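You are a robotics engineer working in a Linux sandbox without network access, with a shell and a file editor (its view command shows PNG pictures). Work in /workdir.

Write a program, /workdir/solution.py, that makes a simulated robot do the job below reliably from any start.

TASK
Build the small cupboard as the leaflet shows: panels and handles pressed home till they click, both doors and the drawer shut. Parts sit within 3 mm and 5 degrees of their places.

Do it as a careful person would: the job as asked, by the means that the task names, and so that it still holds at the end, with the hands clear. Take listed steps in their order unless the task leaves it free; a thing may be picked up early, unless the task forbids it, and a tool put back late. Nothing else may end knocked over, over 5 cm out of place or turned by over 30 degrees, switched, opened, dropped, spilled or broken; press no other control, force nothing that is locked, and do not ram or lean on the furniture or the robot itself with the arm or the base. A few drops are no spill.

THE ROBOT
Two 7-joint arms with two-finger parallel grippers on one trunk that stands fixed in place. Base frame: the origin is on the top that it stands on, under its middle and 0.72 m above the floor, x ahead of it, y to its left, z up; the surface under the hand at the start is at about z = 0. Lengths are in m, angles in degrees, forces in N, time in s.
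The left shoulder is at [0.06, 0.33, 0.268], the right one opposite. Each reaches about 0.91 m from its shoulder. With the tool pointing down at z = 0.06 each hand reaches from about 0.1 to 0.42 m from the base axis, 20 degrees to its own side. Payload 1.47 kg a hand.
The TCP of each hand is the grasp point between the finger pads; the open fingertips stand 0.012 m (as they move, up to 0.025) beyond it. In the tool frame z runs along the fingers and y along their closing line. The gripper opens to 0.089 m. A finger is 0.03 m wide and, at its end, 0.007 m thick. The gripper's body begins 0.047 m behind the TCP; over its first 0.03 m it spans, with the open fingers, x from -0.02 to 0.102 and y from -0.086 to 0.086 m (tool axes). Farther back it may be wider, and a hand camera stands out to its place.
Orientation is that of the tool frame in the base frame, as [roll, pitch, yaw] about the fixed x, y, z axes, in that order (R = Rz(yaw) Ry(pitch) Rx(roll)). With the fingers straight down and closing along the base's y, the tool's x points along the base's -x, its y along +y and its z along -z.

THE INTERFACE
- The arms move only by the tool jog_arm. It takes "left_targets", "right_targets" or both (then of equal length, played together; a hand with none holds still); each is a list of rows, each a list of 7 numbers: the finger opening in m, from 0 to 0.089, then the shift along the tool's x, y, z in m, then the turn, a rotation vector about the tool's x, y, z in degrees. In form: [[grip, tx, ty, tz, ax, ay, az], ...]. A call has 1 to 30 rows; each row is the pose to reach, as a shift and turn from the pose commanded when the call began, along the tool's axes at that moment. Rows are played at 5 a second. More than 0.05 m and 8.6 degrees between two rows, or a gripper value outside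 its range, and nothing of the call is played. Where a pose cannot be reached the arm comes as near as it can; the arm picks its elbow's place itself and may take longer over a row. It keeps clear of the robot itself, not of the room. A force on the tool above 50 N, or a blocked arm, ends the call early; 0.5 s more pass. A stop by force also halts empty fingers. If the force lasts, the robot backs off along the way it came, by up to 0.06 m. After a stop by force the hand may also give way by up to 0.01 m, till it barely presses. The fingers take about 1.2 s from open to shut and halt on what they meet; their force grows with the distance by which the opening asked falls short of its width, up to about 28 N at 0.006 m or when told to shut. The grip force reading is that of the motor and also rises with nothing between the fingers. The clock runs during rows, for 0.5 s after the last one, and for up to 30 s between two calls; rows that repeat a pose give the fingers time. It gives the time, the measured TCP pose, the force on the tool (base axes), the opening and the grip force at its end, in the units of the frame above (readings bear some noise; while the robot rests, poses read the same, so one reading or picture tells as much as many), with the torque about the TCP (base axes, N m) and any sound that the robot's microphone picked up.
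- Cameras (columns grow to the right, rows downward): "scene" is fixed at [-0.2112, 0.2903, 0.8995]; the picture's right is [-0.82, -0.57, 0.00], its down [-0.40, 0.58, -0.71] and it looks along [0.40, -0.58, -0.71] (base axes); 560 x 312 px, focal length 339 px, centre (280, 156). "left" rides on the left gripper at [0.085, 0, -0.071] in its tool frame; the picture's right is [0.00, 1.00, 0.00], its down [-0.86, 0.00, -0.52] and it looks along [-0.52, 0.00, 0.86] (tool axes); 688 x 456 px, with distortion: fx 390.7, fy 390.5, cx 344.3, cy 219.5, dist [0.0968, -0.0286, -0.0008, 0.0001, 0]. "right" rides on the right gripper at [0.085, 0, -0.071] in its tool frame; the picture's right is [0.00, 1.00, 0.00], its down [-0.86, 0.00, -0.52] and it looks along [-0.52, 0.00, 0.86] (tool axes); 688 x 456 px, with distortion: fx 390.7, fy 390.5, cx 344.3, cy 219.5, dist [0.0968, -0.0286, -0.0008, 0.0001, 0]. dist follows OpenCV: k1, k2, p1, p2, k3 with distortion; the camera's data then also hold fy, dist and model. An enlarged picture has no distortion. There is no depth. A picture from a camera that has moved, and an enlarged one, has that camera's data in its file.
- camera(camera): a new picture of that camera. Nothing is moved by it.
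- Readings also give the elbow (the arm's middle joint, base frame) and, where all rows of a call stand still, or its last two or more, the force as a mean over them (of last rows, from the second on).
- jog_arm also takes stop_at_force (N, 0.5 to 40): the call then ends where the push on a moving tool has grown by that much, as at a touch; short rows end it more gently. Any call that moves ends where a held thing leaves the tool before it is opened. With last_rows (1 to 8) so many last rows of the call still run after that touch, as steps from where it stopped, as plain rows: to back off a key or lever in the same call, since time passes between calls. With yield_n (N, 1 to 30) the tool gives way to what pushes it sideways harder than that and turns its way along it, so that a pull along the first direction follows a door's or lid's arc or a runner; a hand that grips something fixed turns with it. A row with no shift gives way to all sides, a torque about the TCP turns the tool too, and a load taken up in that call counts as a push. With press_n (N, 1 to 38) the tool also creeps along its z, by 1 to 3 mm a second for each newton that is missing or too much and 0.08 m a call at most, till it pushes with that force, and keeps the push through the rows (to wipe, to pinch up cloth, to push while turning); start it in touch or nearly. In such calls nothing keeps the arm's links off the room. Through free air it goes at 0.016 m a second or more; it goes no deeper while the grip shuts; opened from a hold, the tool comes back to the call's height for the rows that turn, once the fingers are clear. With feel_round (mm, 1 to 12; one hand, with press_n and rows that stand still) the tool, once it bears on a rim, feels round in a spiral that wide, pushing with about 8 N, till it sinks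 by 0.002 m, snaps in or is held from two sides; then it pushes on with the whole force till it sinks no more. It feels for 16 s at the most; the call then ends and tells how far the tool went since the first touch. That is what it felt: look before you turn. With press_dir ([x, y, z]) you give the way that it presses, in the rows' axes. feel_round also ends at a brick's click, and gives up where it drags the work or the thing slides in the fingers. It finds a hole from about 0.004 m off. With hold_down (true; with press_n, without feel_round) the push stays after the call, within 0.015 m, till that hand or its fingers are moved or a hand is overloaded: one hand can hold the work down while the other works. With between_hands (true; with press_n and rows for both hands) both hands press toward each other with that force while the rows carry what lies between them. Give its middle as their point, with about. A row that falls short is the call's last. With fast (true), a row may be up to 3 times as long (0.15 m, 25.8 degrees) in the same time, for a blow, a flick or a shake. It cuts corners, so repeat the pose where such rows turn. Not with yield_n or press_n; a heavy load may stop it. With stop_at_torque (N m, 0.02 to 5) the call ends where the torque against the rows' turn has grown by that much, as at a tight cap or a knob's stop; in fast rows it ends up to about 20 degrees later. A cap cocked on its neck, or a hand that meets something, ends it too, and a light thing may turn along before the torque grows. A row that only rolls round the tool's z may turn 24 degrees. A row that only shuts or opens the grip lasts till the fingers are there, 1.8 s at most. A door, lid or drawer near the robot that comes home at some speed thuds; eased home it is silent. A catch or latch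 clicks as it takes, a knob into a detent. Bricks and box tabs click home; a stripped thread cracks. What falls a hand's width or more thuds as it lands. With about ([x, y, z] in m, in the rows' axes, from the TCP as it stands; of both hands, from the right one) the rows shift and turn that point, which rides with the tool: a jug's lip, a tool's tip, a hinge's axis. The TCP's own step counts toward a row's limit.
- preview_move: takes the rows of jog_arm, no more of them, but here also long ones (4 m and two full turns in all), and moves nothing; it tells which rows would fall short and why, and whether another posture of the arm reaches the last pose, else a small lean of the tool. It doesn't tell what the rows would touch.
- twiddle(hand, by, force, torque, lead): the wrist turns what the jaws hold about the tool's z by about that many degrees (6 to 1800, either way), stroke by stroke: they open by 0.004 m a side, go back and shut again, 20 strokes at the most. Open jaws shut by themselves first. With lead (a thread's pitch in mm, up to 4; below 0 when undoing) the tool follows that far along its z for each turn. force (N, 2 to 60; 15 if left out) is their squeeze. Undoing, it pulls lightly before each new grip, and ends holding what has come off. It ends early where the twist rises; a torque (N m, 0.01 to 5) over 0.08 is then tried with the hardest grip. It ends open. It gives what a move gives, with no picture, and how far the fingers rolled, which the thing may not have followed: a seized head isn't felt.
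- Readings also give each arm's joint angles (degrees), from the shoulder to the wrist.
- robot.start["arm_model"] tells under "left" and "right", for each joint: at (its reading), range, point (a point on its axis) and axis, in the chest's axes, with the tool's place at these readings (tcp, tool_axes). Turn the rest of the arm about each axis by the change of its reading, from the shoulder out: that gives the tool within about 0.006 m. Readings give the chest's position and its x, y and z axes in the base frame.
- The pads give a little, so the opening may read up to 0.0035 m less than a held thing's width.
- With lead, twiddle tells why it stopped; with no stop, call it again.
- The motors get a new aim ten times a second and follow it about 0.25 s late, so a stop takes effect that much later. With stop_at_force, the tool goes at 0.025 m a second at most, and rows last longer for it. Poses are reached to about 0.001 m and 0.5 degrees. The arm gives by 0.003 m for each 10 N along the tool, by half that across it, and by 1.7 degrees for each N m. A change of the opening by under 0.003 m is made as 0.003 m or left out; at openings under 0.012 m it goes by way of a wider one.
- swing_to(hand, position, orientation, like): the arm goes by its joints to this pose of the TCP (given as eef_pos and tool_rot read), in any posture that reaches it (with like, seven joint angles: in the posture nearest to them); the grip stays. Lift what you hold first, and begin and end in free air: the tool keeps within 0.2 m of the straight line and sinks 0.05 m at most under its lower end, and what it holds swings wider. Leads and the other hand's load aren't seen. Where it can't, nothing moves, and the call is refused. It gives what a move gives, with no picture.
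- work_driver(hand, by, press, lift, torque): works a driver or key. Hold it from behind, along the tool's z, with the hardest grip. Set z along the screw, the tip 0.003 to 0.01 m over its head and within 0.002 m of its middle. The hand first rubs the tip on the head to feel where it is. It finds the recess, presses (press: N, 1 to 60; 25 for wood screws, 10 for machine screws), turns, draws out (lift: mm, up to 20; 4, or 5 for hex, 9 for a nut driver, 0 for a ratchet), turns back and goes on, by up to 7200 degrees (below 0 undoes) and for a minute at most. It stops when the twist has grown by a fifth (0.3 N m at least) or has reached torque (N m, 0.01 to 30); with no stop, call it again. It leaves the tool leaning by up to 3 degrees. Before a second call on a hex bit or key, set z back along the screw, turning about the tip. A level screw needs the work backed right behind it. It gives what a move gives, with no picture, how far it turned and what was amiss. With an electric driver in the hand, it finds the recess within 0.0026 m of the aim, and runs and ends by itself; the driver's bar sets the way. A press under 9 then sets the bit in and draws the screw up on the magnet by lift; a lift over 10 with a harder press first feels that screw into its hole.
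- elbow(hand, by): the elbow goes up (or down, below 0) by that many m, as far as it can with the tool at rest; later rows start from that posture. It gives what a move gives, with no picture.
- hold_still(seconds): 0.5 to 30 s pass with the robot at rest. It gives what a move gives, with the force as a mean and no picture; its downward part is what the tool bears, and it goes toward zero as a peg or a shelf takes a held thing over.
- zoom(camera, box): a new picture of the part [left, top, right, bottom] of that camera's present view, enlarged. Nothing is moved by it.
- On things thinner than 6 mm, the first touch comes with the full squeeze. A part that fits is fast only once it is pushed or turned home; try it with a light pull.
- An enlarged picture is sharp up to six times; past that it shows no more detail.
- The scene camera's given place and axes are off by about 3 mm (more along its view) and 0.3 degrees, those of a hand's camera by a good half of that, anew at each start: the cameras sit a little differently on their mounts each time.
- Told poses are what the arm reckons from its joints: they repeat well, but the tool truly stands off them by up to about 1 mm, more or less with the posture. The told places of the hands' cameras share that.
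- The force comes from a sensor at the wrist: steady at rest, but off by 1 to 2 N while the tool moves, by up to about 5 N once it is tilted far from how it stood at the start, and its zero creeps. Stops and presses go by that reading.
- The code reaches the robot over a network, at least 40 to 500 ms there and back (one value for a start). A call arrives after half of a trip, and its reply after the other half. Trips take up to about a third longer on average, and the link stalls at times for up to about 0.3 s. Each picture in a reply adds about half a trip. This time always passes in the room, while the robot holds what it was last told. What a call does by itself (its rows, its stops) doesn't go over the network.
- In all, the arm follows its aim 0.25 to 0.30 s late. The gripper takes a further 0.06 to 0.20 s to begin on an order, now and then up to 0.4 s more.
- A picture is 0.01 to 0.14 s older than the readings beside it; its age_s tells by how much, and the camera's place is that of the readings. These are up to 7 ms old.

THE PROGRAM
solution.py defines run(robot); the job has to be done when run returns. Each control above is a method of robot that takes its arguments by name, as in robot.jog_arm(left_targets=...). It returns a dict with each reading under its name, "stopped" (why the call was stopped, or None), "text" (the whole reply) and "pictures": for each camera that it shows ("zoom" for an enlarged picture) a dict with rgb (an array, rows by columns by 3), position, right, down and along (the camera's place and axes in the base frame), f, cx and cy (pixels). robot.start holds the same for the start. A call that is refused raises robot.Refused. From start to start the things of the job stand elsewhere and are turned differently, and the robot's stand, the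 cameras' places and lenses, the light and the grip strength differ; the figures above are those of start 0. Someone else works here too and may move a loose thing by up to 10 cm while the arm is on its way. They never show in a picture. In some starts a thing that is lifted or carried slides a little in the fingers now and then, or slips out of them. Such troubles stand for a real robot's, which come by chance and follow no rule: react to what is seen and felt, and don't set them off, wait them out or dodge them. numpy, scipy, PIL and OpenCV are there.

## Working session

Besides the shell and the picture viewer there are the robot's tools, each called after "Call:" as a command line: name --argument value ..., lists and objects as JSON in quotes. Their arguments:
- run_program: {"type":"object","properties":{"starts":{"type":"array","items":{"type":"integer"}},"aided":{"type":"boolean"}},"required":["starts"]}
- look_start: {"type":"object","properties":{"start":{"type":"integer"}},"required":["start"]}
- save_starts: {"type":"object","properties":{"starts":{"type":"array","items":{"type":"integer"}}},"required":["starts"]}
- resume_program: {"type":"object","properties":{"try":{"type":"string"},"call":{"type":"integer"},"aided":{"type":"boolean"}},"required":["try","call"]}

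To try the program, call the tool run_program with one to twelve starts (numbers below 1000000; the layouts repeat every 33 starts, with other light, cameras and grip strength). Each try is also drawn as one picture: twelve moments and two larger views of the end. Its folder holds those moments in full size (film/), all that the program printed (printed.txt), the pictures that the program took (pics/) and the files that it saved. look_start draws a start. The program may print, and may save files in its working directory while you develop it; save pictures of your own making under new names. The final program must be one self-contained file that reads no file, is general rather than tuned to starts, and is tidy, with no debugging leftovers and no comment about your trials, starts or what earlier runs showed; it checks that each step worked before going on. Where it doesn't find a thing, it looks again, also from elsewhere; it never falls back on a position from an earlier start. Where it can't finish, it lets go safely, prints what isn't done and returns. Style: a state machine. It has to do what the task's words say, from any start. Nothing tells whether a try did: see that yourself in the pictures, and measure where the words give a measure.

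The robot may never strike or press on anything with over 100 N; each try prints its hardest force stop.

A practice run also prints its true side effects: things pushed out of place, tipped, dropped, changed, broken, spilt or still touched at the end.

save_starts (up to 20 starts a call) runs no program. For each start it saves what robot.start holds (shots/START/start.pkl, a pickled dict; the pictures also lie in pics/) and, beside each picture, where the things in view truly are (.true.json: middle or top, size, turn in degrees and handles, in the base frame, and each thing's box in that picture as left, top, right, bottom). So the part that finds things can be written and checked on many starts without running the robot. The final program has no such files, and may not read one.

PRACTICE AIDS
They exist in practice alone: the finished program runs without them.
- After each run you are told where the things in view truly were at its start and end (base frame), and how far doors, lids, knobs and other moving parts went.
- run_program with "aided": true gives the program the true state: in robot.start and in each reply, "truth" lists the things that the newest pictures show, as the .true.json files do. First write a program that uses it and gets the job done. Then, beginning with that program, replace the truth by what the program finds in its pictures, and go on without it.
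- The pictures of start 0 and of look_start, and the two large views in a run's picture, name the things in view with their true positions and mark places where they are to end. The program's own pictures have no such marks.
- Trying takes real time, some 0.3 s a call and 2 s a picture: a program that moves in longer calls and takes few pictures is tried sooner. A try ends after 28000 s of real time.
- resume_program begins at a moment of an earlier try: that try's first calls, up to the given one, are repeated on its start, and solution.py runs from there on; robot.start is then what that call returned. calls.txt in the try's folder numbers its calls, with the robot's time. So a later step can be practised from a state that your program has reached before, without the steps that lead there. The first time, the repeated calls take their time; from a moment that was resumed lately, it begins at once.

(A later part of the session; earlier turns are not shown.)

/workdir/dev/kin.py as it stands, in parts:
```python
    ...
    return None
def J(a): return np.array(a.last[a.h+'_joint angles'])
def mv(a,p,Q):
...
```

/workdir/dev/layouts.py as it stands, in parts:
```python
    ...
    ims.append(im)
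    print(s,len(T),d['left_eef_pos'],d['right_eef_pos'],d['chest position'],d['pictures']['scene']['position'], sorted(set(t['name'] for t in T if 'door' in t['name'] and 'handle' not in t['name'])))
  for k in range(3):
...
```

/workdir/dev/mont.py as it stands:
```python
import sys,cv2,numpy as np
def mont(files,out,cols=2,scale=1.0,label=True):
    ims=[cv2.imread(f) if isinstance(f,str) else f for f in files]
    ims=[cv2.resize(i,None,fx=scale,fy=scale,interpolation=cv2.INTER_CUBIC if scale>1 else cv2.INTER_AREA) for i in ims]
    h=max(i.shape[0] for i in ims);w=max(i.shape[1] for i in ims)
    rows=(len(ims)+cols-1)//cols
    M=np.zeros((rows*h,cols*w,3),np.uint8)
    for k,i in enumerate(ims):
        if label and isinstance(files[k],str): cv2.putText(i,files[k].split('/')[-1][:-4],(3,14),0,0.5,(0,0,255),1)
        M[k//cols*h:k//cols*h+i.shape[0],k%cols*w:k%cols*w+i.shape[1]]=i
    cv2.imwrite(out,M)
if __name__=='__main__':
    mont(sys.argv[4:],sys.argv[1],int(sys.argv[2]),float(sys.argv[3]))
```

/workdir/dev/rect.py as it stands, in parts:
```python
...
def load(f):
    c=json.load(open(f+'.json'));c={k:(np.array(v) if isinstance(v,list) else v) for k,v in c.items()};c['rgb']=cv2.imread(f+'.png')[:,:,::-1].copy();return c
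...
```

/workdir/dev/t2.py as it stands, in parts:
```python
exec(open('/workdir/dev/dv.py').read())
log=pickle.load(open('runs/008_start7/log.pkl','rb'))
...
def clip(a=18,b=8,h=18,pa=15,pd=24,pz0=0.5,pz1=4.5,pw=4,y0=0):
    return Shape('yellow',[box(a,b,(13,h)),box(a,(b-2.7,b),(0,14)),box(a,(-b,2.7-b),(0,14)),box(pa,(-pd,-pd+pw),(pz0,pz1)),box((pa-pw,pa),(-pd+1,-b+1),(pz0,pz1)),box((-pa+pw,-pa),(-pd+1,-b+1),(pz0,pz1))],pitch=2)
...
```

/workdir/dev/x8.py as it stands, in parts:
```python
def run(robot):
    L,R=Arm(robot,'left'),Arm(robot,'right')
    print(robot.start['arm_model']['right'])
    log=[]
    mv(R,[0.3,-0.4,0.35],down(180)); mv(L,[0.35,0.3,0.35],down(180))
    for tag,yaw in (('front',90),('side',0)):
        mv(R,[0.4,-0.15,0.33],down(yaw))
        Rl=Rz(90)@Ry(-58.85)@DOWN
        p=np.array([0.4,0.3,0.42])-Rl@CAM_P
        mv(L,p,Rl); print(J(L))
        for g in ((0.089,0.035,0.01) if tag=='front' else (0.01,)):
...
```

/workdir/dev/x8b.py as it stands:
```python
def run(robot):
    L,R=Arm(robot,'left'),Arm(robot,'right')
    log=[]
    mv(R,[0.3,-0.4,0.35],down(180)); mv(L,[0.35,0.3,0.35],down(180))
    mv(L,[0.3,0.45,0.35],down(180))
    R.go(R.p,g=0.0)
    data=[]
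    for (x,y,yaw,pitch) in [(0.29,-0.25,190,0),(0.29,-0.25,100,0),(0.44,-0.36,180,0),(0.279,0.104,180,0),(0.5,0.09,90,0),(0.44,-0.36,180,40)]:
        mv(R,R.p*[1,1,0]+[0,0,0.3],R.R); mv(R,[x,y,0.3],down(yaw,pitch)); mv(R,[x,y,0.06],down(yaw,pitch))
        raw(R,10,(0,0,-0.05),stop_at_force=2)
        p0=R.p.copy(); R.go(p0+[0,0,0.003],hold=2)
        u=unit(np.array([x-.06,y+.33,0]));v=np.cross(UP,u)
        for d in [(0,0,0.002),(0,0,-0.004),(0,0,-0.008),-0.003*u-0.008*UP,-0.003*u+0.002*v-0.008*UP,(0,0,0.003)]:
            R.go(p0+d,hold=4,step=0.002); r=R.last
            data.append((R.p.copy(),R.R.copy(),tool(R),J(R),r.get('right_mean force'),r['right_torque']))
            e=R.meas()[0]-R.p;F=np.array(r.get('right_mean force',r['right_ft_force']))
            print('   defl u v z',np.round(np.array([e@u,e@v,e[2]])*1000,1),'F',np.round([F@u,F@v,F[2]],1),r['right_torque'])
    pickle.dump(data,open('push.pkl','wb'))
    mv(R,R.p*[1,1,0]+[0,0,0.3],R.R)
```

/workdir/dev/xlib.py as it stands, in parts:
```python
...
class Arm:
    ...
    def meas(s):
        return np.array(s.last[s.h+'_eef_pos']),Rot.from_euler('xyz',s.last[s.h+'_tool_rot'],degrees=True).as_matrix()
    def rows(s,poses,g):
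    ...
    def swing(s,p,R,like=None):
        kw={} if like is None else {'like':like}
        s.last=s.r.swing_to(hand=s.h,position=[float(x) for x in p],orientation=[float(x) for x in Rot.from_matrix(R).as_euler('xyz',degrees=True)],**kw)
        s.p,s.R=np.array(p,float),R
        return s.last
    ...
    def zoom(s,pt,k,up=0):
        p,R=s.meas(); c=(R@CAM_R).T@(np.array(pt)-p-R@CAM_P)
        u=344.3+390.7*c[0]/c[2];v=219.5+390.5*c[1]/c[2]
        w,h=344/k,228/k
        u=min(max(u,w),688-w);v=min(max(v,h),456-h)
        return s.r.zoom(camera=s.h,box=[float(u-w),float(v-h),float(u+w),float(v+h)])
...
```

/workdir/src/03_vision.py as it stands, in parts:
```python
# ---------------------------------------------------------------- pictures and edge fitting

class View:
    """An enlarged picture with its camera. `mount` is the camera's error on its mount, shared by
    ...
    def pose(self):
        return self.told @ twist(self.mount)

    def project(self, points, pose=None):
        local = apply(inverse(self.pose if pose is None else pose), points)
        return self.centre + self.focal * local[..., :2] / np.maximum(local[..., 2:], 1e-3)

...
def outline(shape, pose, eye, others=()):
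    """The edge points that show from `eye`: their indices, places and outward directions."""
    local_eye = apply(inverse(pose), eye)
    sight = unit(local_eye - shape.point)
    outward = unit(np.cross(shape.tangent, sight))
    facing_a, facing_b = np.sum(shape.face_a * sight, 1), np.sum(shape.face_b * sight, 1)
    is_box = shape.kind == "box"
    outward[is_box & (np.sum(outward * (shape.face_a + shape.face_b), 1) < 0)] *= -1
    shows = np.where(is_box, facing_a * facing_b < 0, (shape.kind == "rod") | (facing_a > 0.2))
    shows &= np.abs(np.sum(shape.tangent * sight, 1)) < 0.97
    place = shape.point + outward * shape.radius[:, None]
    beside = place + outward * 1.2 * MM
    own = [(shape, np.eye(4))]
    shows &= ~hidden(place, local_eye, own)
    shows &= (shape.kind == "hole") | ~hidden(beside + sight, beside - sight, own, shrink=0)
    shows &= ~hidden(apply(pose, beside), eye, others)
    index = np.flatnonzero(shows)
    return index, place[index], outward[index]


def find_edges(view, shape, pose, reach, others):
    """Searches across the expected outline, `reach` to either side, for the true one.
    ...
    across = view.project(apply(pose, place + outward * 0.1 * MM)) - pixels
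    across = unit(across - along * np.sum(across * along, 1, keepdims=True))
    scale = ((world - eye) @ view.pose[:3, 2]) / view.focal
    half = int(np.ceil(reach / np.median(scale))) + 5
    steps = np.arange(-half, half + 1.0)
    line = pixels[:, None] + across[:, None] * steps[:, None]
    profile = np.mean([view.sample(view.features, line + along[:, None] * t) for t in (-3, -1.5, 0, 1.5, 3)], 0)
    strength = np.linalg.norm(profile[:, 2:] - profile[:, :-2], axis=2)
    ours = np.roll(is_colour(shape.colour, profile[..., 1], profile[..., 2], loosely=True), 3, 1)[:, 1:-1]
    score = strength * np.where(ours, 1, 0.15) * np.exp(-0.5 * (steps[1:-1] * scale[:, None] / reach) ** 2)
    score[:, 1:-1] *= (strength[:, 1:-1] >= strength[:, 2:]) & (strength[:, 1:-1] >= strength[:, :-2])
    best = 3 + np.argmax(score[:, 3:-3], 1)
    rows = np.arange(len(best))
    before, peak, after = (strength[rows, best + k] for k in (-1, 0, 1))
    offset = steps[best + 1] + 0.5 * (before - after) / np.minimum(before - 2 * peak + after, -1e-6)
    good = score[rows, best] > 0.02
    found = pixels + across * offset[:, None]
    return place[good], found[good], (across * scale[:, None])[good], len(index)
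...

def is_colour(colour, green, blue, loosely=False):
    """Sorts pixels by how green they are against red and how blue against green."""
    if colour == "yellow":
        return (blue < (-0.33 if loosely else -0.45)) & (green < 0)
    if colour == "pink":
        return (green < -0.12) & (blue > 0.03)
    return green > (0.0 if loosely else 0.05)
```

```bash
cd /workdir; mkdir -p old; cp src/*.py old/; cat > src/01_head.py <<'E'
"""Builds the small cupboard in the order of its leaflet, with two arms and their hand cameras."""
from dataclasses import dataclass, field, replace
from itertools import product

import cv2
import numpy as np
from scipy.optimize import least_squares
from scipy.spatial.transform import Rotation

MM = 1e-3
UP = np.array([0.0, 0.0, 1.0])


class Trouble(Exception):
    """A step did not work out."""


# ---------------------------------------------------------------- frames (4 x 4 matrices)

def frame(position=(0, 0, 0), rotation=None):
    T = np.eye(4)
    T[:3, 3] = position
    if rotation is not None:
        T[:3, :3] = rotation
    return T


def shift(x=0.0, y=0.0, z=0.0):
    return frame((x, y, z))


def turn(axis, degrees):
    """A turn about one axis; an array of angles gives an array of frames."""
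    angle = np.radians(degrees)
    i, j = {"x": (1, 2), "y": (2, 0), "z": (0, 1)}[axis]
    T = np.zeros(np.shape(angle) + (4, 4)) + np.eye(4)
    T[..., i, i] = T[..., j, j] = np.cos(angle)
    T[..., j, i] = np.sin(angle)
    T[..., i, j] = -T[..., j, i]
    return T


def flat(x, y, yaw, z=0.0):
    return shift(x, y, z) @ turn("z", yaw)


def twist(v):
    """The frame of a shift and a rotation vector."""
    return frame(v[:3], cv2.Rodrigues(np.array(v[3:6], float))[0])


def inverse(T):
    return frame(-T[:3, :3].T @ T[:3, 3], T[:3, :3].T)


def apply(T, points):
    return np.asarray(points, float) @ T[:3, :3].T + T[:3, 3]


def rotation_vector(T):
    return Rotation.from_matrix(T[:3, :3]).as_rotvec()


def yaw_of(T):
    return np.degrees(np.arctan2(T[1, 0], T[0, 0]))


def tilt_of(T):
    return np.degrees(np.arccos(np.clip(T[2, 2], -1, 1)))


def gap(A, B):
    """Distance (m) and angle (degrees) between two frames."""
    cosine = (np.trace(A[:3, :3].T @ B[:3, :3]) - 1) / 2
    return np.linalg.norm(A[:3, 3] - B[:3, 3]), np.degrees(np.arccos(np.clip(cosine, -1, 1)))


def line(A, B, step=0.03):
    """Evenly spaced frames that lead from A to B, without A."""
    distance, angle = gap(A, B)
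    count = int(max(1, np.ceil(distance / step), np.ceil(angle / 6)))
    spin = rotation_vector(inverse(A) @ B)
    return [frame(A[:3, 3] + share * (B[:3, 3] - A[:3, 3]), A[:3, :3] @ cv2.Rodrigues(share * spin)[0])
            for share in np.arange(1, count + 1) / count]


def wrap(degrees):
    return (degrees + 180) % 360 - 180


def unit(v):
    return v / np.maximum(np.linalg.norm(v, axis=-1, keepdims=True), 1e-12)


E
cat > src/02_shapes.py <<'E'
# ---------------------------------------------------------------- shapes (given in mm)

@dataclass
class Piece:
    """A box or flat rectangular hole between two corners, or a round rod between two ends."""
    form: str
    colour: str
    ends: np.ndarray
    radius: float

    def moved(self, T):
        """The piece in another frame, whose axes have to be parallel to its own."""
        ends = apply(T, self.ends)
        return replace(self, ends=ends if self.form == "rod" else np.sort(ends, 0))

    def solid(self):
        """Middle, three axes, three half sizes and a rounding, as one row."""
        a, b = self.ends
        if self.form == "box":
            return np.r_[(a + b) / 2, np.eye(3).ravel(), (b - a) / 2, 0]
        axes = np.linalg.svd([b - a])[2]
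        return np.r_[(a + b) / 2, axes.ravel(), np.linalg.norm(b - a) / 2, 0, 0, self.radius]

    def edges(self, pitch):
        """Points along the edges, each with its tangent and the normals of the faces that meet there."""
        def along(a, b, pitch=pitch):
            return np.linspace(a, b, max(2, round(np.linalg.norm(b - a) / pitch)) + 2)[1:-1]

        if self.form == "rod":
            for p, side in product(along(*self.ends), (-1, 1)):
                yield p, unit(self.ends[1] - self.ends[0]) * side, UP, UP
        elif self.form == "hole":
            ring = corners_of(self.ends)[[6, 2, 0, 4]]
            for a, b in zip(ring, np.roll(ring, -1, 0)):
                for p in along(a, b, 2.5 * MM):
                    yield p, unit(a - b), UP, UP
        else:
            inner, axes = self.ends + [[self.radius], [-self.radius]], np.eye(3)
            for k, i, j in product(range(3), (0, 1), (0, 1)):
                u, v = (k + 1) % 3, (k + 2) % 3
                a, b = inner.copy()
                a[u] = b[u] = inner[i, u]
                a[v] = b[v] = inner[j, v]
                for p in along(a, b):
                    yield p, axes[k], axes[u] * (2 * i - 1), axes[v] * (2 * j - 1)


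def box(x, y, z, colour="teal", bevel=0.8):
    """A box by its three ranges; a single number stands for a range around zero."""
    ranges = [sorted(r) if np.ndim(r) else (-r, r) for r in (x, y, z)]
    return Piece("box", colour, np.array(ranges, float).T * MM, bevel * MM)


def rod(a, b, radius, colour="teal"):
    return Piece("rod", colour, np.array([a, b], float) * MM, radius * MM)


def hole(x, y, z, half_x, half_y):
    return Piece("hole", "teal", np.array([[x - half_x, y - half_y, z], [x + half_x, y + half_y, z]]) * MM, 0.0)


def corners_of(bounds):
    return np.array([[bounds[i, 0], bounds[j, 1], bounds[k, 2]] for i, j, k in product((0, 1), repeat=3)])


def solids_of(*pieces):
    return np.array([p.solid() for p in pieces if p.form != "hole"])


class Shape:
    """A rigid set of pieces, with points along their edges for fitting it to pictures."""

    def __init__(self, *pieces, pitch=4.0):
        self.pieces = pieces
        self.solids = solids_of(*pieces)
        self.boxes = np.array([p.ends for p in pieces if p.form == "box"]).reshape(-1, 2, 3)
        rows = [(*edge, p.radius, p.form, p.colour) for p in pieces for edge in p.edges(pitch * MM)]
        (self.point, self.tangent, self.face_a, self.face_b,
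         self.radius, self.form, self.colour) = map(np.array, zip(*rows))
        extent = np.vstack([p.ends + side * p.radius * (p.form == "rod") for p in pieces for side in (-1, 1)])
        self.bounds = np.array([extent.min(0), extent.max(0)])
        self.corners = corners_of(self.bounds)
        self.middle = self.bounds.mean(0)


# ---------------------------------------------------------------- distances between solids

def moved(solids, T):
    """The solids carried by a frame, or by each frame of an array."""
    T = np.reshape(T, (-1, 1, 4, 4))
    R = np.swapaxes(T[..., :3, :3], -1, -2)
    result = np.zeros((len(T), 1, 1)) + solids
    result[..., :3] = (solids[:, None, :3] @ R)[..., 0, :] + T[..., :3, 3]
    result[..., 3:12] = (solids[:, 3:12].reshape(-1, 3, 3) @ R).reshape(len(T), -1, 9)
    return result.reshape(-1, 16)


def clearance(a, b, enough=0.04):
    """The smallest gap between two sets of solids, below zero where they overlap."""
    reach_a, reach_b = (np.linalg.norm(s[:, 12:15], axis=1) + s[:, 15] for s in (a, b))
    i, j = np.nonzero(np.linalg.norm(a[:, None, :3] - b[:, :3], axis=2) < reach_a[:, None] + reach_b + enough)
    if not len(i):
        return enough
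    a, b = a[i], b[j]
    A, B = a[:, 3:12].reshape(-1, 3, 3), b[:, 3:12].reshape(-1, 3, 3)

    def nearest(s, axes, p):
        local = np.einsum("kij,kj->ki", axes, p - s[:, :3])
        return s[:, :3] + np.einsum("kij,ki->kj", axes, np.clip(local, -s[:, 12:15], s[:, 12:15]))

    on_b = nearest(b, B, nearest(a, A, nearest(b, B, a[:, :3])))
    crossed = np.cross(A[:, :, None], B[:, None]).reshape(-1, 9, 3)
    ways = unit(np.concatenate([A, B, crossed, (on_b - nearest(a, A, on_b))[:, None]], 1) + 1e-9)
    gaps = np.abs(ways @ (b - a)[:, :3, None])
    for s, axes in ((a, A), (b, B)):
        gaps -= np.abs(ways @ np.swapaxes(axes, 1, 2)) @ s[:, 12:15, None] + s[:, 15, None, None]
    return min(enough, gaps.max(1).min())


E
python3 - <<'E'
s=open('/workdir/src/03_vision.py').read()
s=s.replace('shape.kind','shape.form')
s=s.replace("""    ours = np.roll(is_colour(shape.colour, profile[..., 1], profile[..., 2], loosely=True), 3, 1)[:, 1:-1]
""","""    ours = np.zeros(profile.shape[:2], bool)
    for colour in set(shape.colour[index]):
        ours |= (shape.colour[index] == colour)[:, None] & is_colour(colour, profile, loosely=True)
    ours = np.roll(ours, 3, 1)[:, 1:-1]
""")
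s=s.replace('''def is_colour(colour, green, blue, loosely=False):
    """Sorts pixels by how green they are against red and how blue against green."""
''','''def is_colour(colour, features, loosely=False):
    """Sorts pixels by how green they are against red and how blue against green."""
    light, green, blue = np.moveaxis(features, -1, 0)
''')
open('/workdir/src/03_vision.py','w').write(s)
E
cat > src/05_arm.py <<'E'
# ---------------------------------------------------------------- the arms

LINKS = np.array([[0, 0, 0], [0, 0, 0], [0, 0, 293], [52.5, 0, 0], [-77.5, 0, 342.5], [0, 0, 0], [-76, 0, 97]]) * MM
FLANGE = shift(z=149.8 * MM) @ turn("z", 180)
DOWN = turn("y", 180)
CAMERA = shift(0.085, 0, -0.071) @ turn("y", -31.15) @ turn("z", 90)
WIDE = 0.089
LINK_SOLIDS = {
    0: solids_of(rod((0, 0, -268), (0, 0, 0), 58), rod((0, -45, 0), (0, 45, 0), 60)),
    1: solids_of(rod((0, 0, 60), (0, 0, 220), 58)),
    2: solids_of(rod((52.5, -40, 0), (52.5, 40, 0), 58)),
    3: solids_of(rod((-70, 0, 40), (-77.5, 0, 300), 50)),
    4: solids_of(rod((0, -35, 0), (0, 35, 0), 45)),
    5: solids_of(rod((0, 0, 0), (-76, 0, 10), 42), rod((-76, 0, 0), (-76, 0, 70), 42)),
}
PALM = solids_of(box(23, 52, (-85, -45)), box(37, 53, (-180, -85)), box((-57, -33), 20, (-118, -82)),
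                 box((78, 114), 14, (-100, -62)), box((37, 80), 6, (-128, -92)))
JOINT_GIVE = np.array([3.0, 1.1, 1.3, 0.95, 1.3, 2.3, 2.0]) * 1e-3
TOOL_GIVE = np.array([0.12, 0.12, 0.25]) * MM


def fingertips(opening):
    """How far the fingertips stand beyond the TCP."""
    return np.interp(opening, [0, 0.02, 0.035, 0.06, WIDE], [24.3, 25.3, 24.6, 20.9, 12.0]) * MM


def finger_solids(opening):
    half, tip = opening / 2 / MM, fingertips(opening) / MM
    return solids_of(*[piece for s in (-1, 1) for piece in (
        box(15.5, (s * half, s * (half + 7)), (tip - 10, tip)),
        box(16, (s * half, s * (half + 14)), (tip - 42, tip - 10)),
        box(13, (s * (half + 3), s * (half + 26)), (tip - 70, tip - 42)),
        box(6, (s * (half + 20), s * min(half + 52, 87)), (tip - 95, tip - 54)))])


def hand_solids(opening):
    return np.vstack([finger_solids(opening), PALM])


class Arm:
    """One arm: its geometry, its latest readings and its plain moves."""

    def __init__(self, robot, side):
        self.robot, self.side = robot, side
        model = robot.start["arm_model"][side]
        self.limits = np.array(model["range"]).T + [[7], [-7]]
        self.shoulder = np.add(robot.start["chest position"], model["point"][0])
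        self.signs = np.where(np.arange(7) % 2, 1, np.sign(model["axis"][0][2]))
        self.mount = np.zeros(6)
        self.calibrated = False
        self.load = None
        self.heard = []
        self._read(robot.start)
        self.aim = self.pose
        self.opening = min(self.width, WIDE)

    # ---- geometry

    def frames(self, joints):
        """The frames of the seven links and of the tool."""
        angles = np.moveaxis(np.asarray(joints) * self.signs, -1, 0)
        result = [frame(self.shoulder)]
        for k, (link, angle) in enumerate(zip(LINKS, angles)):
            result.append(result[-1] @ frame(link) @ turn("zy"[k % 2], angle))
        return result[1:] + [result[-1] @ FLANGE]

    def _posture(self, pose, roll, swivel):
        """Joint angles for given angles of the last and the third joint, and how far the forearm
        then is from standing square to the wrist's axis."""
        wrist = pose @ inverse(FLANGE) @ turn("z", -roll) @ frame(-LINKS[6])
        x, y, z = np.moveaxis(wrist[..., :3, 3] - self.shoulder, -1, 0)
        upper, fore = complex(*(LINKS[2] + LINKS[3])[::-2]), complex(*LINKS[4][::-2])
        with np.errstate(invalid="ignore"):
            bend = np.arccos((x * x + y * y + z * z - abs(upper) ** 2 - abs(fore) ** 2) / (2 * abs(upper * fore)))
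            elbow = np.where(bend > 0.25, bend, np.nan) + np.angle(upper / fore)
            span = upper + fore * np.exp(1j * elbow)
            aside, ahead = span.imag * np.sin(np.radians(swivel)), span.imag * np.cos(np.radians(swivel))
            out = np.sqrt(x * x + y * y - aside * aside)
        angles = [np.degrees(np.arctan2(y, x) - np.arctan2(aside, out)),
                  wrap(np.degrees(np.arctan2(out, z) - np.arctan2(ahead, span.real))), swivel, np.degrees(elbow)]
        forearm = turn("z", angles[0]) @ turn("y", angles[1]) @ turn("z", swivel) @ turn("y", angles[3])
        rest = np.swapaxes(forearm[..., :3, :3], -1, -2) @ wrist[..., :3, :3]
        angles += [np.degrees(np.arctan2(-rest[..., 0, 1], rest[..., 1, 1])),
                   np.degrees(np.arctan2(-rest[..., 2, 0], rest[..., 2, 2])), roll]
        return np.stack(np.broadcast_arrays(*angles), -1) * self.signs, rest[..., 2, 1]

    def postures(self, pose, near=None):
        """Joint angles that reach a pose: the most relaxed first, or the nearest to given ones."""
        rolls, swivels = np.arange(-170.0, 171, 5), np.array([0.0, -30, 30, -60, 60])
        miss = self._posture(pose, rolls[:, None], swivels)[1]
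        i, j = np.nonzero(miss[:-1] * miss[1:] <= 0)
        share = miss[i, j] / (miss[i, j] - miss[i + 1, j] + 1e-12)
        joints, miss = self._posture(pose, rolls[i] + 5 * share, swivels[j])
        joints = joints[np.all((joints > self.limits[0]) & (joints < self.limits[1]), 1) & (np.abs(miss) < 0.02)]
        return joints[np.argsort(strain(joints) if near is None else np.abs(joints - near).sum(1))]

    def solids(self, joints):
        """The solids of the links beyond the shoulder, and of the hand with its load."""
        frames = self.frames(joints)
        return (np.vstack([moved(LINK_SOLIDS[k], frames[k]) for k in range(1, 6)]),
                moved(self.hand(), frames[7]))

    def hand(self):
        if self.load is None:
            return hand_solids(self.opening)
        return np.vstack([hand_solids(self.width), moved(self.load.thing.shape.solids, self.load.seat)])

    def give(self, force):
        """How far the TCP yields to a force on it."""
        frames = self.frames(self.joints)
        axes = np.array([T[:3, 2 - k % 2] for k, T in enumerate(frames[:7])])
        levers = np.cross(axes, frames[7][:3, 3] - np.array([T[:3, 3] for T in frames[:7]]))
        tool = self.pose[:3, :3]
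        return levers.T @ (JOINT_GIVE * (levers @ force)) + tool @ (TOOL_GIVE * (tool.T @ force))

    # ---- moves

    def _read(self, reply):
        def get(name):
            return np.array(reply[f"{self.side}_{name}"], float)

        self.pose = frame(get("eef_pos"), Rotation.from_euler("xyz", get("tool_rot"), degrees=True).as_matrix())
        self.joints, self.width = get("joint angles"), float(get("width"))
        self.force = get("mean force" if f"{self.side}_mean force" in reply else "ft_force")
        self.stopped = reply.get("stopped")
        if reply.get("heard"):
            self.heard.append(reply["heard"])

    def _call(self, control, **arguments):
        try:
            self._read(getattr(self.robot, control)(**arguments))
        except self.robot.Refused as refusal:
            raise Trouble(f"the {self.side} arm cannot move as asked ({refusal})") from None
        if self.stopped:
            self.aim = self.pose

    def swing(self, pose, joints):
        angles = Rotation.from_matrix(pose[:3, :3]).as_euler("xyz", degrees=True)
        self._call("swing_to", hand=self.side, position=pose[:3, 3].tolist(), orientation=angles.tolist(),
                   like=joints.tolist())
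        if not self.stopped:
            self.aim = pose

    def jog(self, poses, **options):
        """Plays the poses as rows, and tells whether all of them were played."""
        for start in range(0, len(poses), 30):
            part = poses[start:start + 30]
            steps = [inverse(self.aim) @ pose for pose in part]
            rows = [[self.opening, *T[:3, 3].tolist(), *np.degrees(rotation_vector(T)).tolist()] for T in steps]
            self._call("jog_arm", **{f"{self.side}_targets": rows}, **options)
            if self.stopped:
                return False
            self.aim = part[-1]
        return True

    def slide(self, goal, step=0.03):
        return self.jog(line(self.aim, goal, step) + [goal])

    def feel(self, goal, force=3.0, step=2 * MM):
        """Moves slowly towards the goal, and tells whether the hand met something on its way."""
        return not self.jog(line(self.aim, goal, step) + [goal], stop_at_force=force)

    def settle(self, goal, step=0.03):
        """Moves to the goal and makes up for most of what the arm falls short of it."""
        if self.slide(goal, step) and gap(self.pose, goal)[0] > 0.5 * MM:
            self.slide(frame(0.6 * (goal - self.pose)[:3, 3]) @ self.aim)

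    def grip(self, opening):
        if abs(opening - self.opening) > 0.5 * MM:
            self.opening = float(opening)
            self.jog([self.aim] * 2)

    def view(self, points=None, margin=14):
        """An undistorted picture of the part of the camera's view that holds these points."""
        area = np.array([[0.0, 0.0], [688.0, 456.0]])
        if points is not None:
            local = apply(inverse(self.pose @ CAMERA), points)
            slopes = np.clip(local[:, :2] / np.maximum(local[:, 2:], 0.01), -1.2, 1.2)
            square = np.sum(slopes * slopes, 1, keepdims=True)
            pixels = [344, 220] + 391 * slopes * (1 + 0.097 * square - 0.029 * square * square)
            area = np.clip([pixels.min(0) - margin, pixels.max(0) + margin], area[0] + [[0], [60]],
                           area[1] - [[60], [0]])
        return View(self.robot.zoom(camera=self.side, box=area.ravel().tolist())["pictures"]["zoom"], self.mount)


def strain(joints):
    """How far postures are from a relaxed one."""
    return (np.abs(joints[..., 2]) + 0.5 * np.abs(joints[..., 4]) + 0.1 * np.abs(joints[..., 6])
            + np.maximum(0, 55 - joints[..., 3]) + np.maximum(0, joints[..., 3] - 160)) / 100


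E
cat > dev/dv.py <<'E'
import sys,pickle,glob,json,time; sys.path.insert(0,'/workdir/dev')
for f in sorted(glob.glob('/workdir/src/[0-9]*.py')): exec(open(f).read())
from mont import mont
np.set_printoptions(precision=2,suppress=True,linewidth=170)
class FakeRobot:
    class Refused(Exception): pass
    def __init__(s,start): s.start=pickle.load(open(f'/workdir/shots/{start}/start.pkl','rb'))
def draw(view,shape,pose,others=(),im=None,colour=(0,0,255)):
    im=view.rgb[:,:,::-1].copy() if im is None else im
    i,pl,o=outline(shape,pose,view.pose[:3,3],others)
    for p in view.project(apply(pose,pl)):
        if np.all(np.abs(p)<5000): cv2.circle(im,tuple(int(x) for x in p*16),20,colour,-1,cv2.LINE_AA,4)
    return im
def sheet(ims,cols,scale=1.0,out='/workdir/dev/m.png',labels=None):
    h=max(i.shape[0] for i in ims);w=max(i.shape[1] for i in ims)
    ims=[cv2.resize(cv2.copyMakeBorder(i,0,h-i.shape[0],0,w-i.shape[1],0),None,fx=scale,fy=scale,interpolation=cv2.INTER_AREA) for i in ims]
    for i,l in zip(ims,labels or []): cv2.putText(i,str(l),(3,14),0,0.45,(0,0,255),1)
    ims+=[ims[0]*0]*(-len(ims)%cols)
    cv2.imwrite(out,np.vstack([np.hstack(ims[k:k+cols]) for k in range(0,len(ims),cols)]))
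def tpose(t,z=0): return flat(t['centre'][0],t['centre'][1],t['yaw'],z)
def show(T): return '%.2f %.2f %.2f yaw %.2f tilt %.2f'%(*(T[:3,3]*1000),yaw_of(T),tilt_of(T))
def shapefit(build,par,pose,views,iters=(2,1,0.7,0.5),others=(),prior=0.03):
    keys=list(par);x=np.r_[np.zeros(3),[par[k] for k in keys]];x0=x.copy()
    P=lambda x: flat(pose[0,3]+x[0]*MM,pose[1,3]+x[1]*MM,x[2])@shift(-pose[0,3],-pose[1,3])@pose
    for reach in iters:
        sh=build(**dict(zip(keys,x[3:])));T=P(x)
        D=[]
        for k in range(len(keys)):
            for eps in (1e-3,-1e-3):
                y=x[3:].copy();y[k]+=eps;s2=build(**dict(zip(keys,y)))
                if len(s2.point)==len(sh.point): break
            D.append(((s2.point-sh.point)/eps,(s2.radius-sh.radius)/eps))
        E=[]
        for v in views:
            idx,pl,out=outline(sh,T,v.pose[:3,3],others)
            e=find_edges(v,sh,T,reach*MM,others)
            j=np.array([np.argmin(np.linalg.norm(pl-p,axis=1)) for p in e[0]],int)
            E.append((e,np.array([d[0][idx[j]]+d[1][idx[j]][:,None]*out[j] for d in D])))
        xb=x.copy()
        def mis(x): return np.concatenate([np.sum((v.project(apply(P(x),e[0]+np.tensordot(x[3:]-xb[3:],d,1)))-e[1])*e[2],1) for v,(e,d) in zip(views,E)])/MM
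        x=least_squares(lambda x:np.r_[mis(x),prior*(x-x0)],x,loss='cauchy',f_scale=0.3*reach).x
    m=mis(x);print({k:round(float(a),2) for k,a in zip(keys,x[3:])},'| pose',show(P(x)),'| mad %.2f in %.2f'%(np.median(np.abs(m)),np.mean(np.abs(m)<0.5)))
    return build(**dict(zip(keys,x[3:]))),P(x)
E
cat > dev/t6.py <<'E'
exec(open('dev/dv.py').read())
r=FakeRobot(7)
print(CAMERA, r.start.keys())
for side in ('left','right'):
    a=Arm(r,side); print(a.signs,a.shoulder,gap(a.frames(a.joints)[7],a.pose)); print(a.joints); print(a.postures(a.pose)[:3])
    t=time.time()
    for k in range(100): Q=a.postures(a.pose)
    print((time.time()-t)*10,'ms',[gap(a.frames(q)[7],a.pose)[0]*1000 for q in Q])
    t=time.time()
    for k in range(100): l,h=a.solids(a.joints); c=clearance(h,l[:3])
    print((time.time()-t)*10,'ms',c,a.give(UP*10)*1000)
E
python3 dev/t6.py
```

```text
[[ 0.   -0.86 -0.52  0.09]
 [ 1.    0.    0.    0.  ]
 [ 0.   -0.52  0.86 -0.07]
 [ 0.    0.    0.    1.  ]] dict_keys(['stopped', 'text', 'clock', 'left_eef_pos', 'left_tool_rot', 'left_ft_force', 'left_torque', 'left_width', 'left_finger_force', 'left_joint angles', 'left_elbow', 'right_eef_pos', 'right_tool_rot', 'right_ft_force', 'right_torque', 'right_width', 'right_finger_force', 'right_joint angles', 'right_elbow', 'chest position', 'chest axes', 'pictures', 'arm_model'])
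[-1.  1. -1.  1. -1.  1. -1.] [0.06 0.33 0.27] (np.float64(0.000242177236167576), np.float64(0.06978632627711634))
[  81.7  -47.   -45.   124.2  -31.3   92.5 -134. ]
[[  13.32  -27.73   -0.    126.43   -0.02   81.2  -166.58]
 [  53.87  -33.37  -30.    125.84  -16.1    84.01 -150.07]]
0.3746914863586426 ms [np.float64(0.0027518145005357353), np.float64(0.0012801475393566142)]
0.3973722457885742 ms 0.035479517171690844 [ 0.79 -0.71  4.68]
[1. 1. 1. 1. 1. 1. 1.] [ 0.06 -0.33  0.27] (np.float64(0.0004756114387832407), np.float64(0.08281881049322179))
[  42.5  -13.    -3.9  118.4   -0.9   74.7 -141.1]
[[  38.12  -12.94    0.    118.34    0.06   74.68 -141.9 ]
 [  72.04  -15.19  -30.    118.22   -7.72   75.22 -135.1 ]
 [   4.19  -15.19   30.    118.21    7.84   75.23 -148.7 ]]
0.36232471466064453 ms [np.float64(0.0018969397694949715), np.float64(0.002403161545181189), np.float64(0.02062268430658603), np.float64(0.08931966211228778), np.float64(0.07441791979136443), np.float64(0.0057587631999650325), np.float64(0.006677232670825482)]
0.3775191307067871 ms 0.04 [1.05 0.84 6.21]
```

```bash
cd /workdir; cat > dev/x10.py <<'E'
import pickle
def looking(target, distance, azimuth, tilt):
    return frame(target) @ turn("z", azimuth) @ turn("y", tilt) @ shift(z=distance) @ turn("x", 180) @ turn("z", 90) @ inverse(CAMERA)
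def run(robot):
    L,R=Arm(robot,'left'),Arm(robot,'right'); log=[]
    def go(a,az,snap=True):
        T=looking(a.shoulder*[1,1,0]+0.37*np.array([np.cos(np.radians(az)),np.sin(np.radians(az)),0]),0.6,az,0)
        a.swing(T,a.postures(T)[0])
        if snap:
            r=robot.zoom(camera=a.side,box=[0,0,688,456]); p=dict(r['pictures']['zoom']); p['rgb']=cv2.imencode('.png',np.asarray(p['rgb']))[1]
            log.append((a.side,az,p,r.get('truth')))
    first=[(R,-65),(L,15)] if R.pose[1,3]<-0.33 or L.pose[1,3]<0 else [(L,15),(R,-65)]
    for a,az in first: go(a,az)
    go(L,-45); go(L,60,False); go(R,0); go(R,50)
    pickle.dump(log,open('survey.pkl','wb'))
E
cat src/0[1235]*.py dev/x10.py > solution.py
```

```text
(no output)
```

Call:
run_program --starts '[35,37]' --aided true

```text
start 35: the program ran to its end; ended at 19 s after 11 calls; force stops 0; side effects: none; picture: runs/014_start35/film.png
truly, at the start (base frame, m): small cupboard plinth middle [0.352, 0.123, 0.014], turned -179.0 degrees; left small pink door middle [0.311, 0.48, 0.065], turned -63.0 degrees; right small pink door middle [0.368, 0.369, 0.065], turned -63.0 degrees; small drawer middle [0.548, -0.344, 0.027], turned -52.0 degrees; tall back panel middle [0.438, 0.474, 0.066], turned -63.0 degrees; tall side panel middle [0.36, 0.505, 0.066], turned -153.0 degrees; tall side panel middle [0.417, 0.394, 0.066], turned -153.0 degrees; door handle middle [0.211, -0.444, 0.009], turned -127.0 degrees; door handle middle [0.218, -0.382, 0.009], turned 25.0 degrees; small cupboard shelf middle [0.235, -0.207, 0.015], turned -159.0 degrees; low back panel middle [0.29, 0.399, 0.044], turned -63.0 degrees; low side panel middle [0.213, 0.43, 0.044], turned -153.0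 degrees; low side panel middle [0.27, 0.319, 0.044], turned -153.0 degrees; small cupboard top middle [0.475, -0.125, 0.016], turned -91.0 degrees; carrying handle middle [0.323, -0.05, 0.008], turned 29.0 degrees; packing insert middle [0.34, 0.424, 0.014], turned -63.0 degrees
truly, at the end (base frame, m): small cupboard plinth middle [0.352, 0.123, 0.014], turned -179.0 degrees; left small pink door middle [0.311, 0.48, 0.065], turned -63.0 degrees; right small pink door middle [0.368, 0.369, 0.065], turned -63.0 degrees; small drawer middle [0.548, -0.344, 0.027], turned -52.0 degrees; tall back panel middle [0.438, 0.474, 0.066], turned -63.0 degrees; tall side panel middle [0.36, 0.505, 0.066], turned -153.0 degrees; tall side panel middle [0.417, 0.394, 0.066], turned -153.0 degrees; door handle middle [0.211, -0.444, 0.009], turned -127.0 degrees; door handle middle [0.218, -0.382, 0.009], turned 25.0 degrees; small cupboard shelf middle [0.235, -0.207, 0.015], turned -159.0 degrees; low back panel middle [0.29, 0.399, 0.044], turned -63.0 degrees; low side panel middle [0.213, 0.43, 0.044], turned -153.0 degrees; low side panel middle [0.27, 0.319, 0.044], turned -153.0 degrees; small cupboard top middle [0.475, -0.125, 0.016], turned -91.0 degrees; carrying handle middle [0.323, -0.05, 0.008], turned 29.0 degrees

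start 37: the program ran to its end; ended at 18 s after 11 calls; force stops 0; side effects: none; picture: runs/014_start37/film.png
truly, at the start (base frame, m): small cupboard plinth middle [0.243, 0.127, 0.014], turned -90.0 degrees; left small pink door middle [0.282, 0.498, 0.065], turned -67.0 degrees; right small pink door middle [0.33, 0.384, 0.065], turned -67.0 degrees; small drawer middle [0.467, -0.322, 0.027], turned 26.0 degrees; tall back panel middle [0.407, 0.484, 0.066], turned -67.0 degrees; tall side panel middle [0.333, 0.52, 0.066], turned -157.0 degrees; tall side panel middle [0.381, 0.405, 0.066], turned -157.0 degrees; door handle middle [0.315, -0.424, 0.009], turned -160.0 degrees; small cupboard shelf middle [0.222, -0.109, 0.015], turned -81.0 degrees; low back panel middle [0.255, 0.42, 0.044], turned -67.0 degrees; low side panel middle [0.181, 0.456, 0.044], turned -157.0 degrees; low side panel middle [0.229, 0.341, 0.044], turned -157.0 degrees; small cupboard top middle [0.408, -0.104, 0.016], turned -83.0 degrees; carrying handle middle [0.292, -0.315, 0.008], turned -75.0 degrees; small cupboard leaflet middle [0.611, 0.155, 0.133], turned -88.0 degrees; packing insert middle [0.306, 0.441, 0.014], turned -67.0 degrees
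truly, at the end (base frame, m): small cupboard plinth middle [0.243, 0.127, 0.014], turned -90.0 degrees; left small pink door middle [0.282, 0.498, 0.065], turned -67.0 degrees; right small pink door middle [0.33, 0.384, 0.065], turned -67.0 degrees; small drawer middle [0.467, -0.322, 0.027], turned 26.0 degrees; tall back panel middle [0.407, 0.484, 0.066], turned -67.0 degrees; tall side panel middle [0.333, 0.52, 0.066], turned -157.0 degrees; tall side panel middle [0.381, 0.405, 0.066], turned -157.0 degrees; door handle middle [0.315, -0.424, 0.009], turned -160.0 degrees; door handle middle [0.196, -0.297, 0.009], turned 44.0 degrees; small cupboard shelf middle [0.222, -0.109, 0.015], turned -81.0 degrees; low back panel middle [0.255, 0.42, 0.044], turned -67.0 degrees; low side panel middle [0.181, 0.456, 0.044], turned -157.0 degrees; low side panel middle [0.229, 0.341, 0.044], turned -157.0 degrees; small cupboard top middle [0.408, -0.104, 0.016], turned -83.0 degrees; carrying handle middle [0.292, -0.315, 0.008], turned -75.0 degrees
```

```bash
cd /workdir; cat > dev/t7.py <<'E'
exec(open('dev/dv.py').read())
ims=[];lab=[]
for f in sys.argv[3:]:
    for side,az,p,t in pickle.load(open(f+'/survey.pkl','rb')):
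        ims.append(cv2.imdecode(p['rgb'],1)[:,:,::-1].copy());lab.append(f'{f[-8:]} {side} {az} {len(t or [])}')
print({k:v for k,v in p.items() if k!='rgb'})
sheet(ims,int(sys.argv[1]),float(sys.argv[2]),labels=lab)
E
python3 dev/t7.py 3 0.8 runs/014* runs/015*
```

```text
Traceback (most recent call last):
  File "/workdir/dev/t7.py", line 4, in <module>
    for side,az,p,t in pickle.load(open(f+'/survey.pkl','rb')):
                                   ~~~~^^^^^^^^^^^^^^^^^^^^^^
FileNotFoundError: [Errno 2] No such file or directory: 'runs/015*/survey.pkl'
```

View /workdir/dev/m.png

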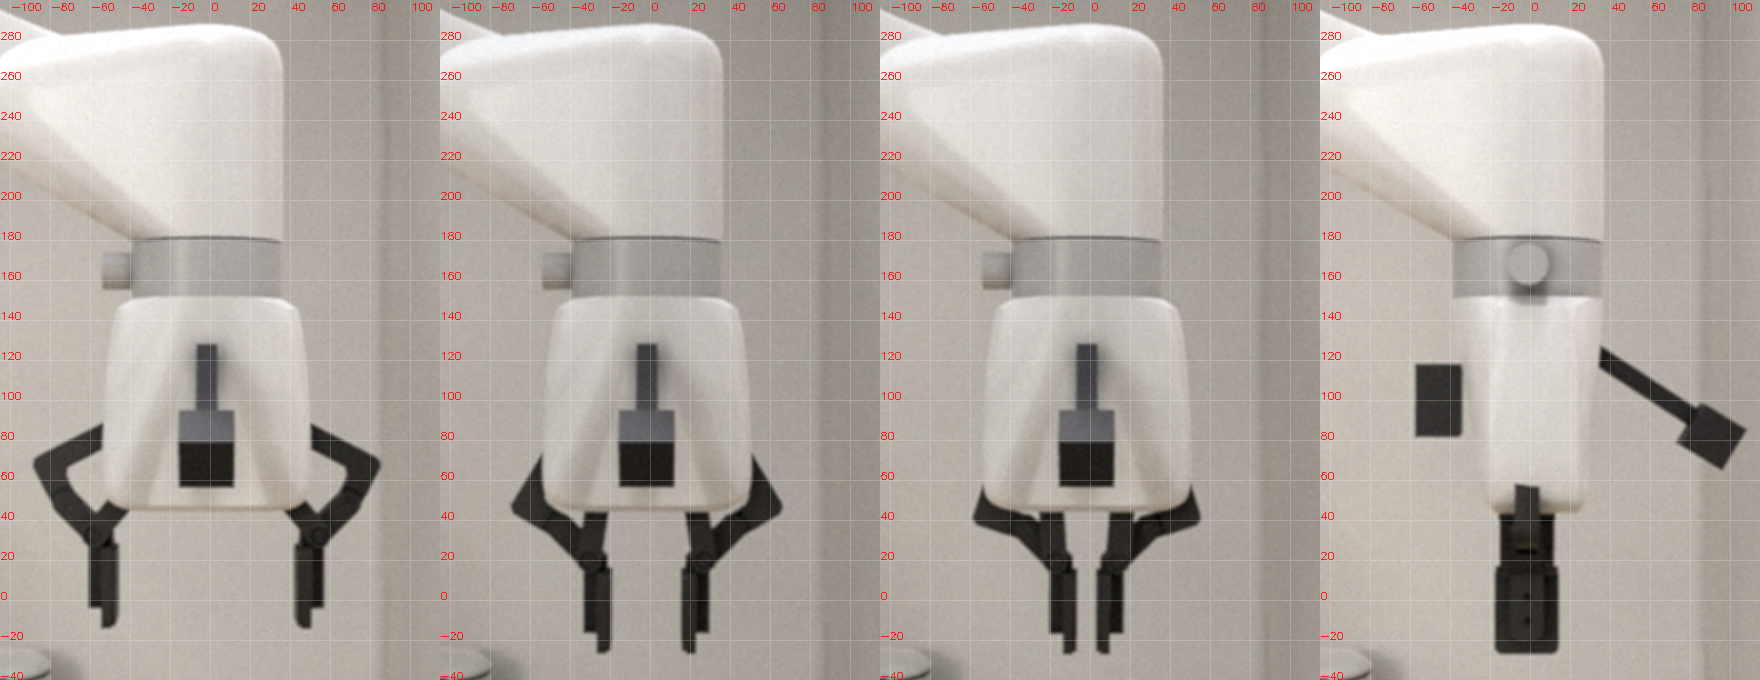

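```bash
cd /workdir; python3 dev/t7.py 4 0.66 runs/014*
```

```text
{'position': array([ 0.3 , -0.05,  0.6 ]), 'right': array([ 0.76, -0.65, -0.  ]), 'down': array([-0.65, -0.76, -0.  ]), 'along': array([-0.,  0., -1.]), 'f': 398.3, 'cx': 344.2, 'cy': 217.7, 'age_s': 0.107}
```

View /workdir/dev/m.png

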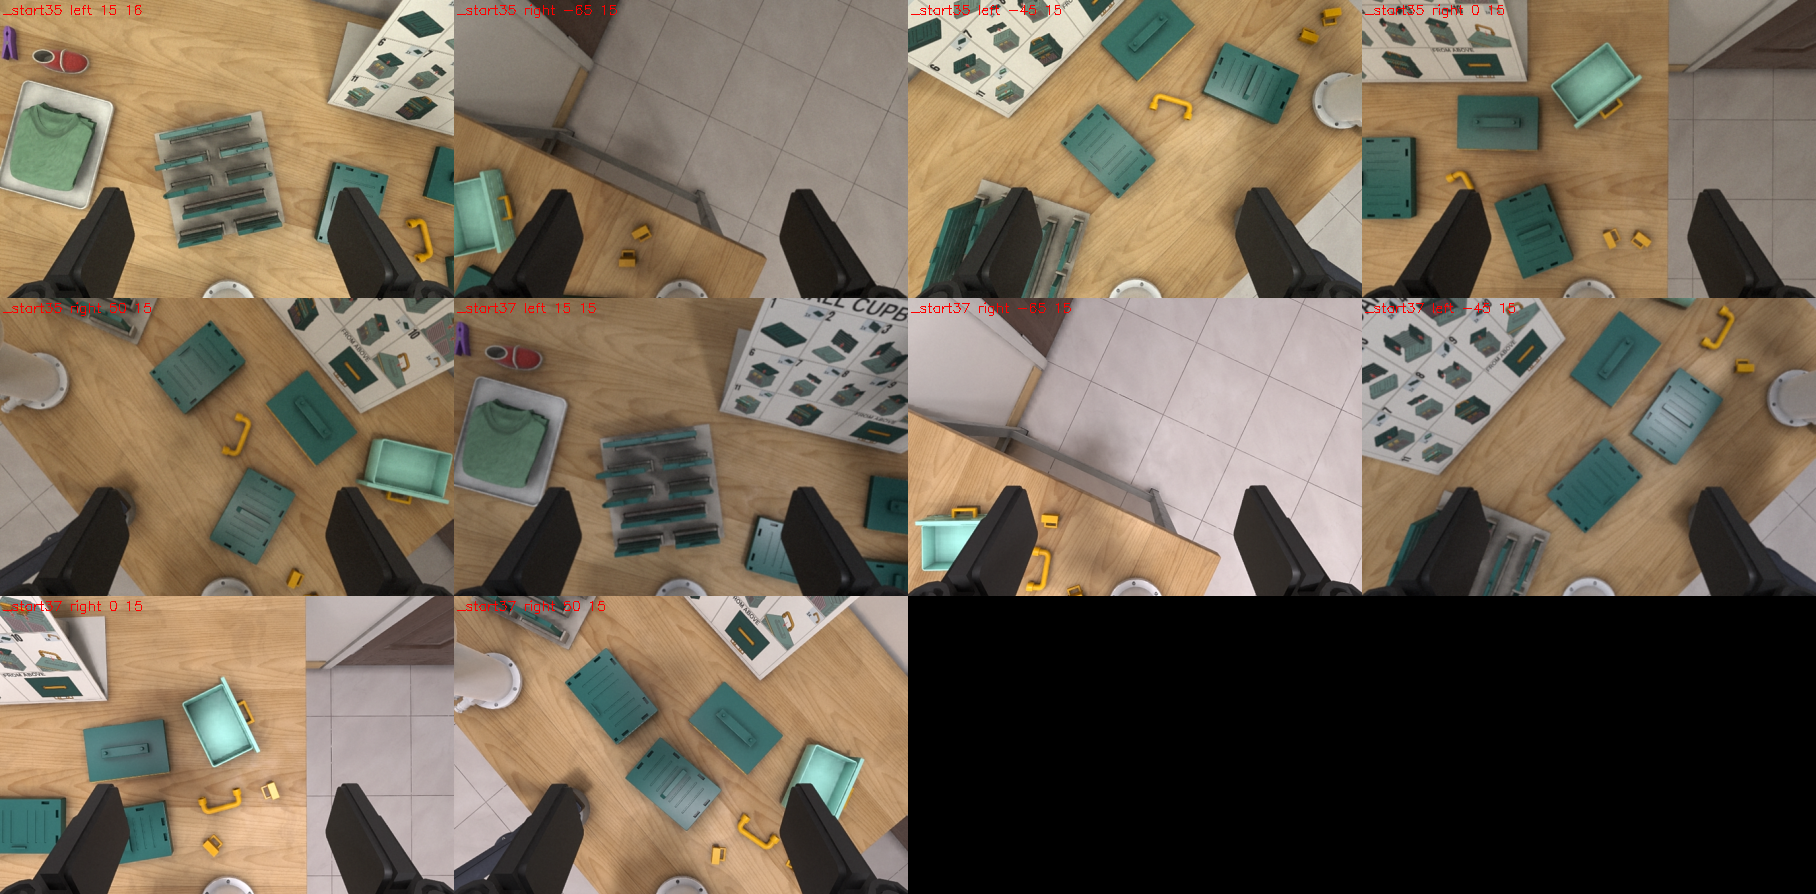

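```bash
cd /workdir; python3 - <<'E'
s=open('dev/x10.py').read()
s=s.replace("0.37*np","0.40*np").replace("0.6,az,0)","0.6,az,-3)").replace("(R,-65)","(R,-55)").replace("    first=","    L.grip(0); R.grip(0)\n    first=").replace("go(R,0); go(R,50)","go(R,-5); go(R,45)").replace("go(L,-45)","go(L,-40)")
open('dev/x10.py','w').write(s)
E
cat src/0[1235]*.py dev/x10.py > solution.py
```

```text
(no output)
```

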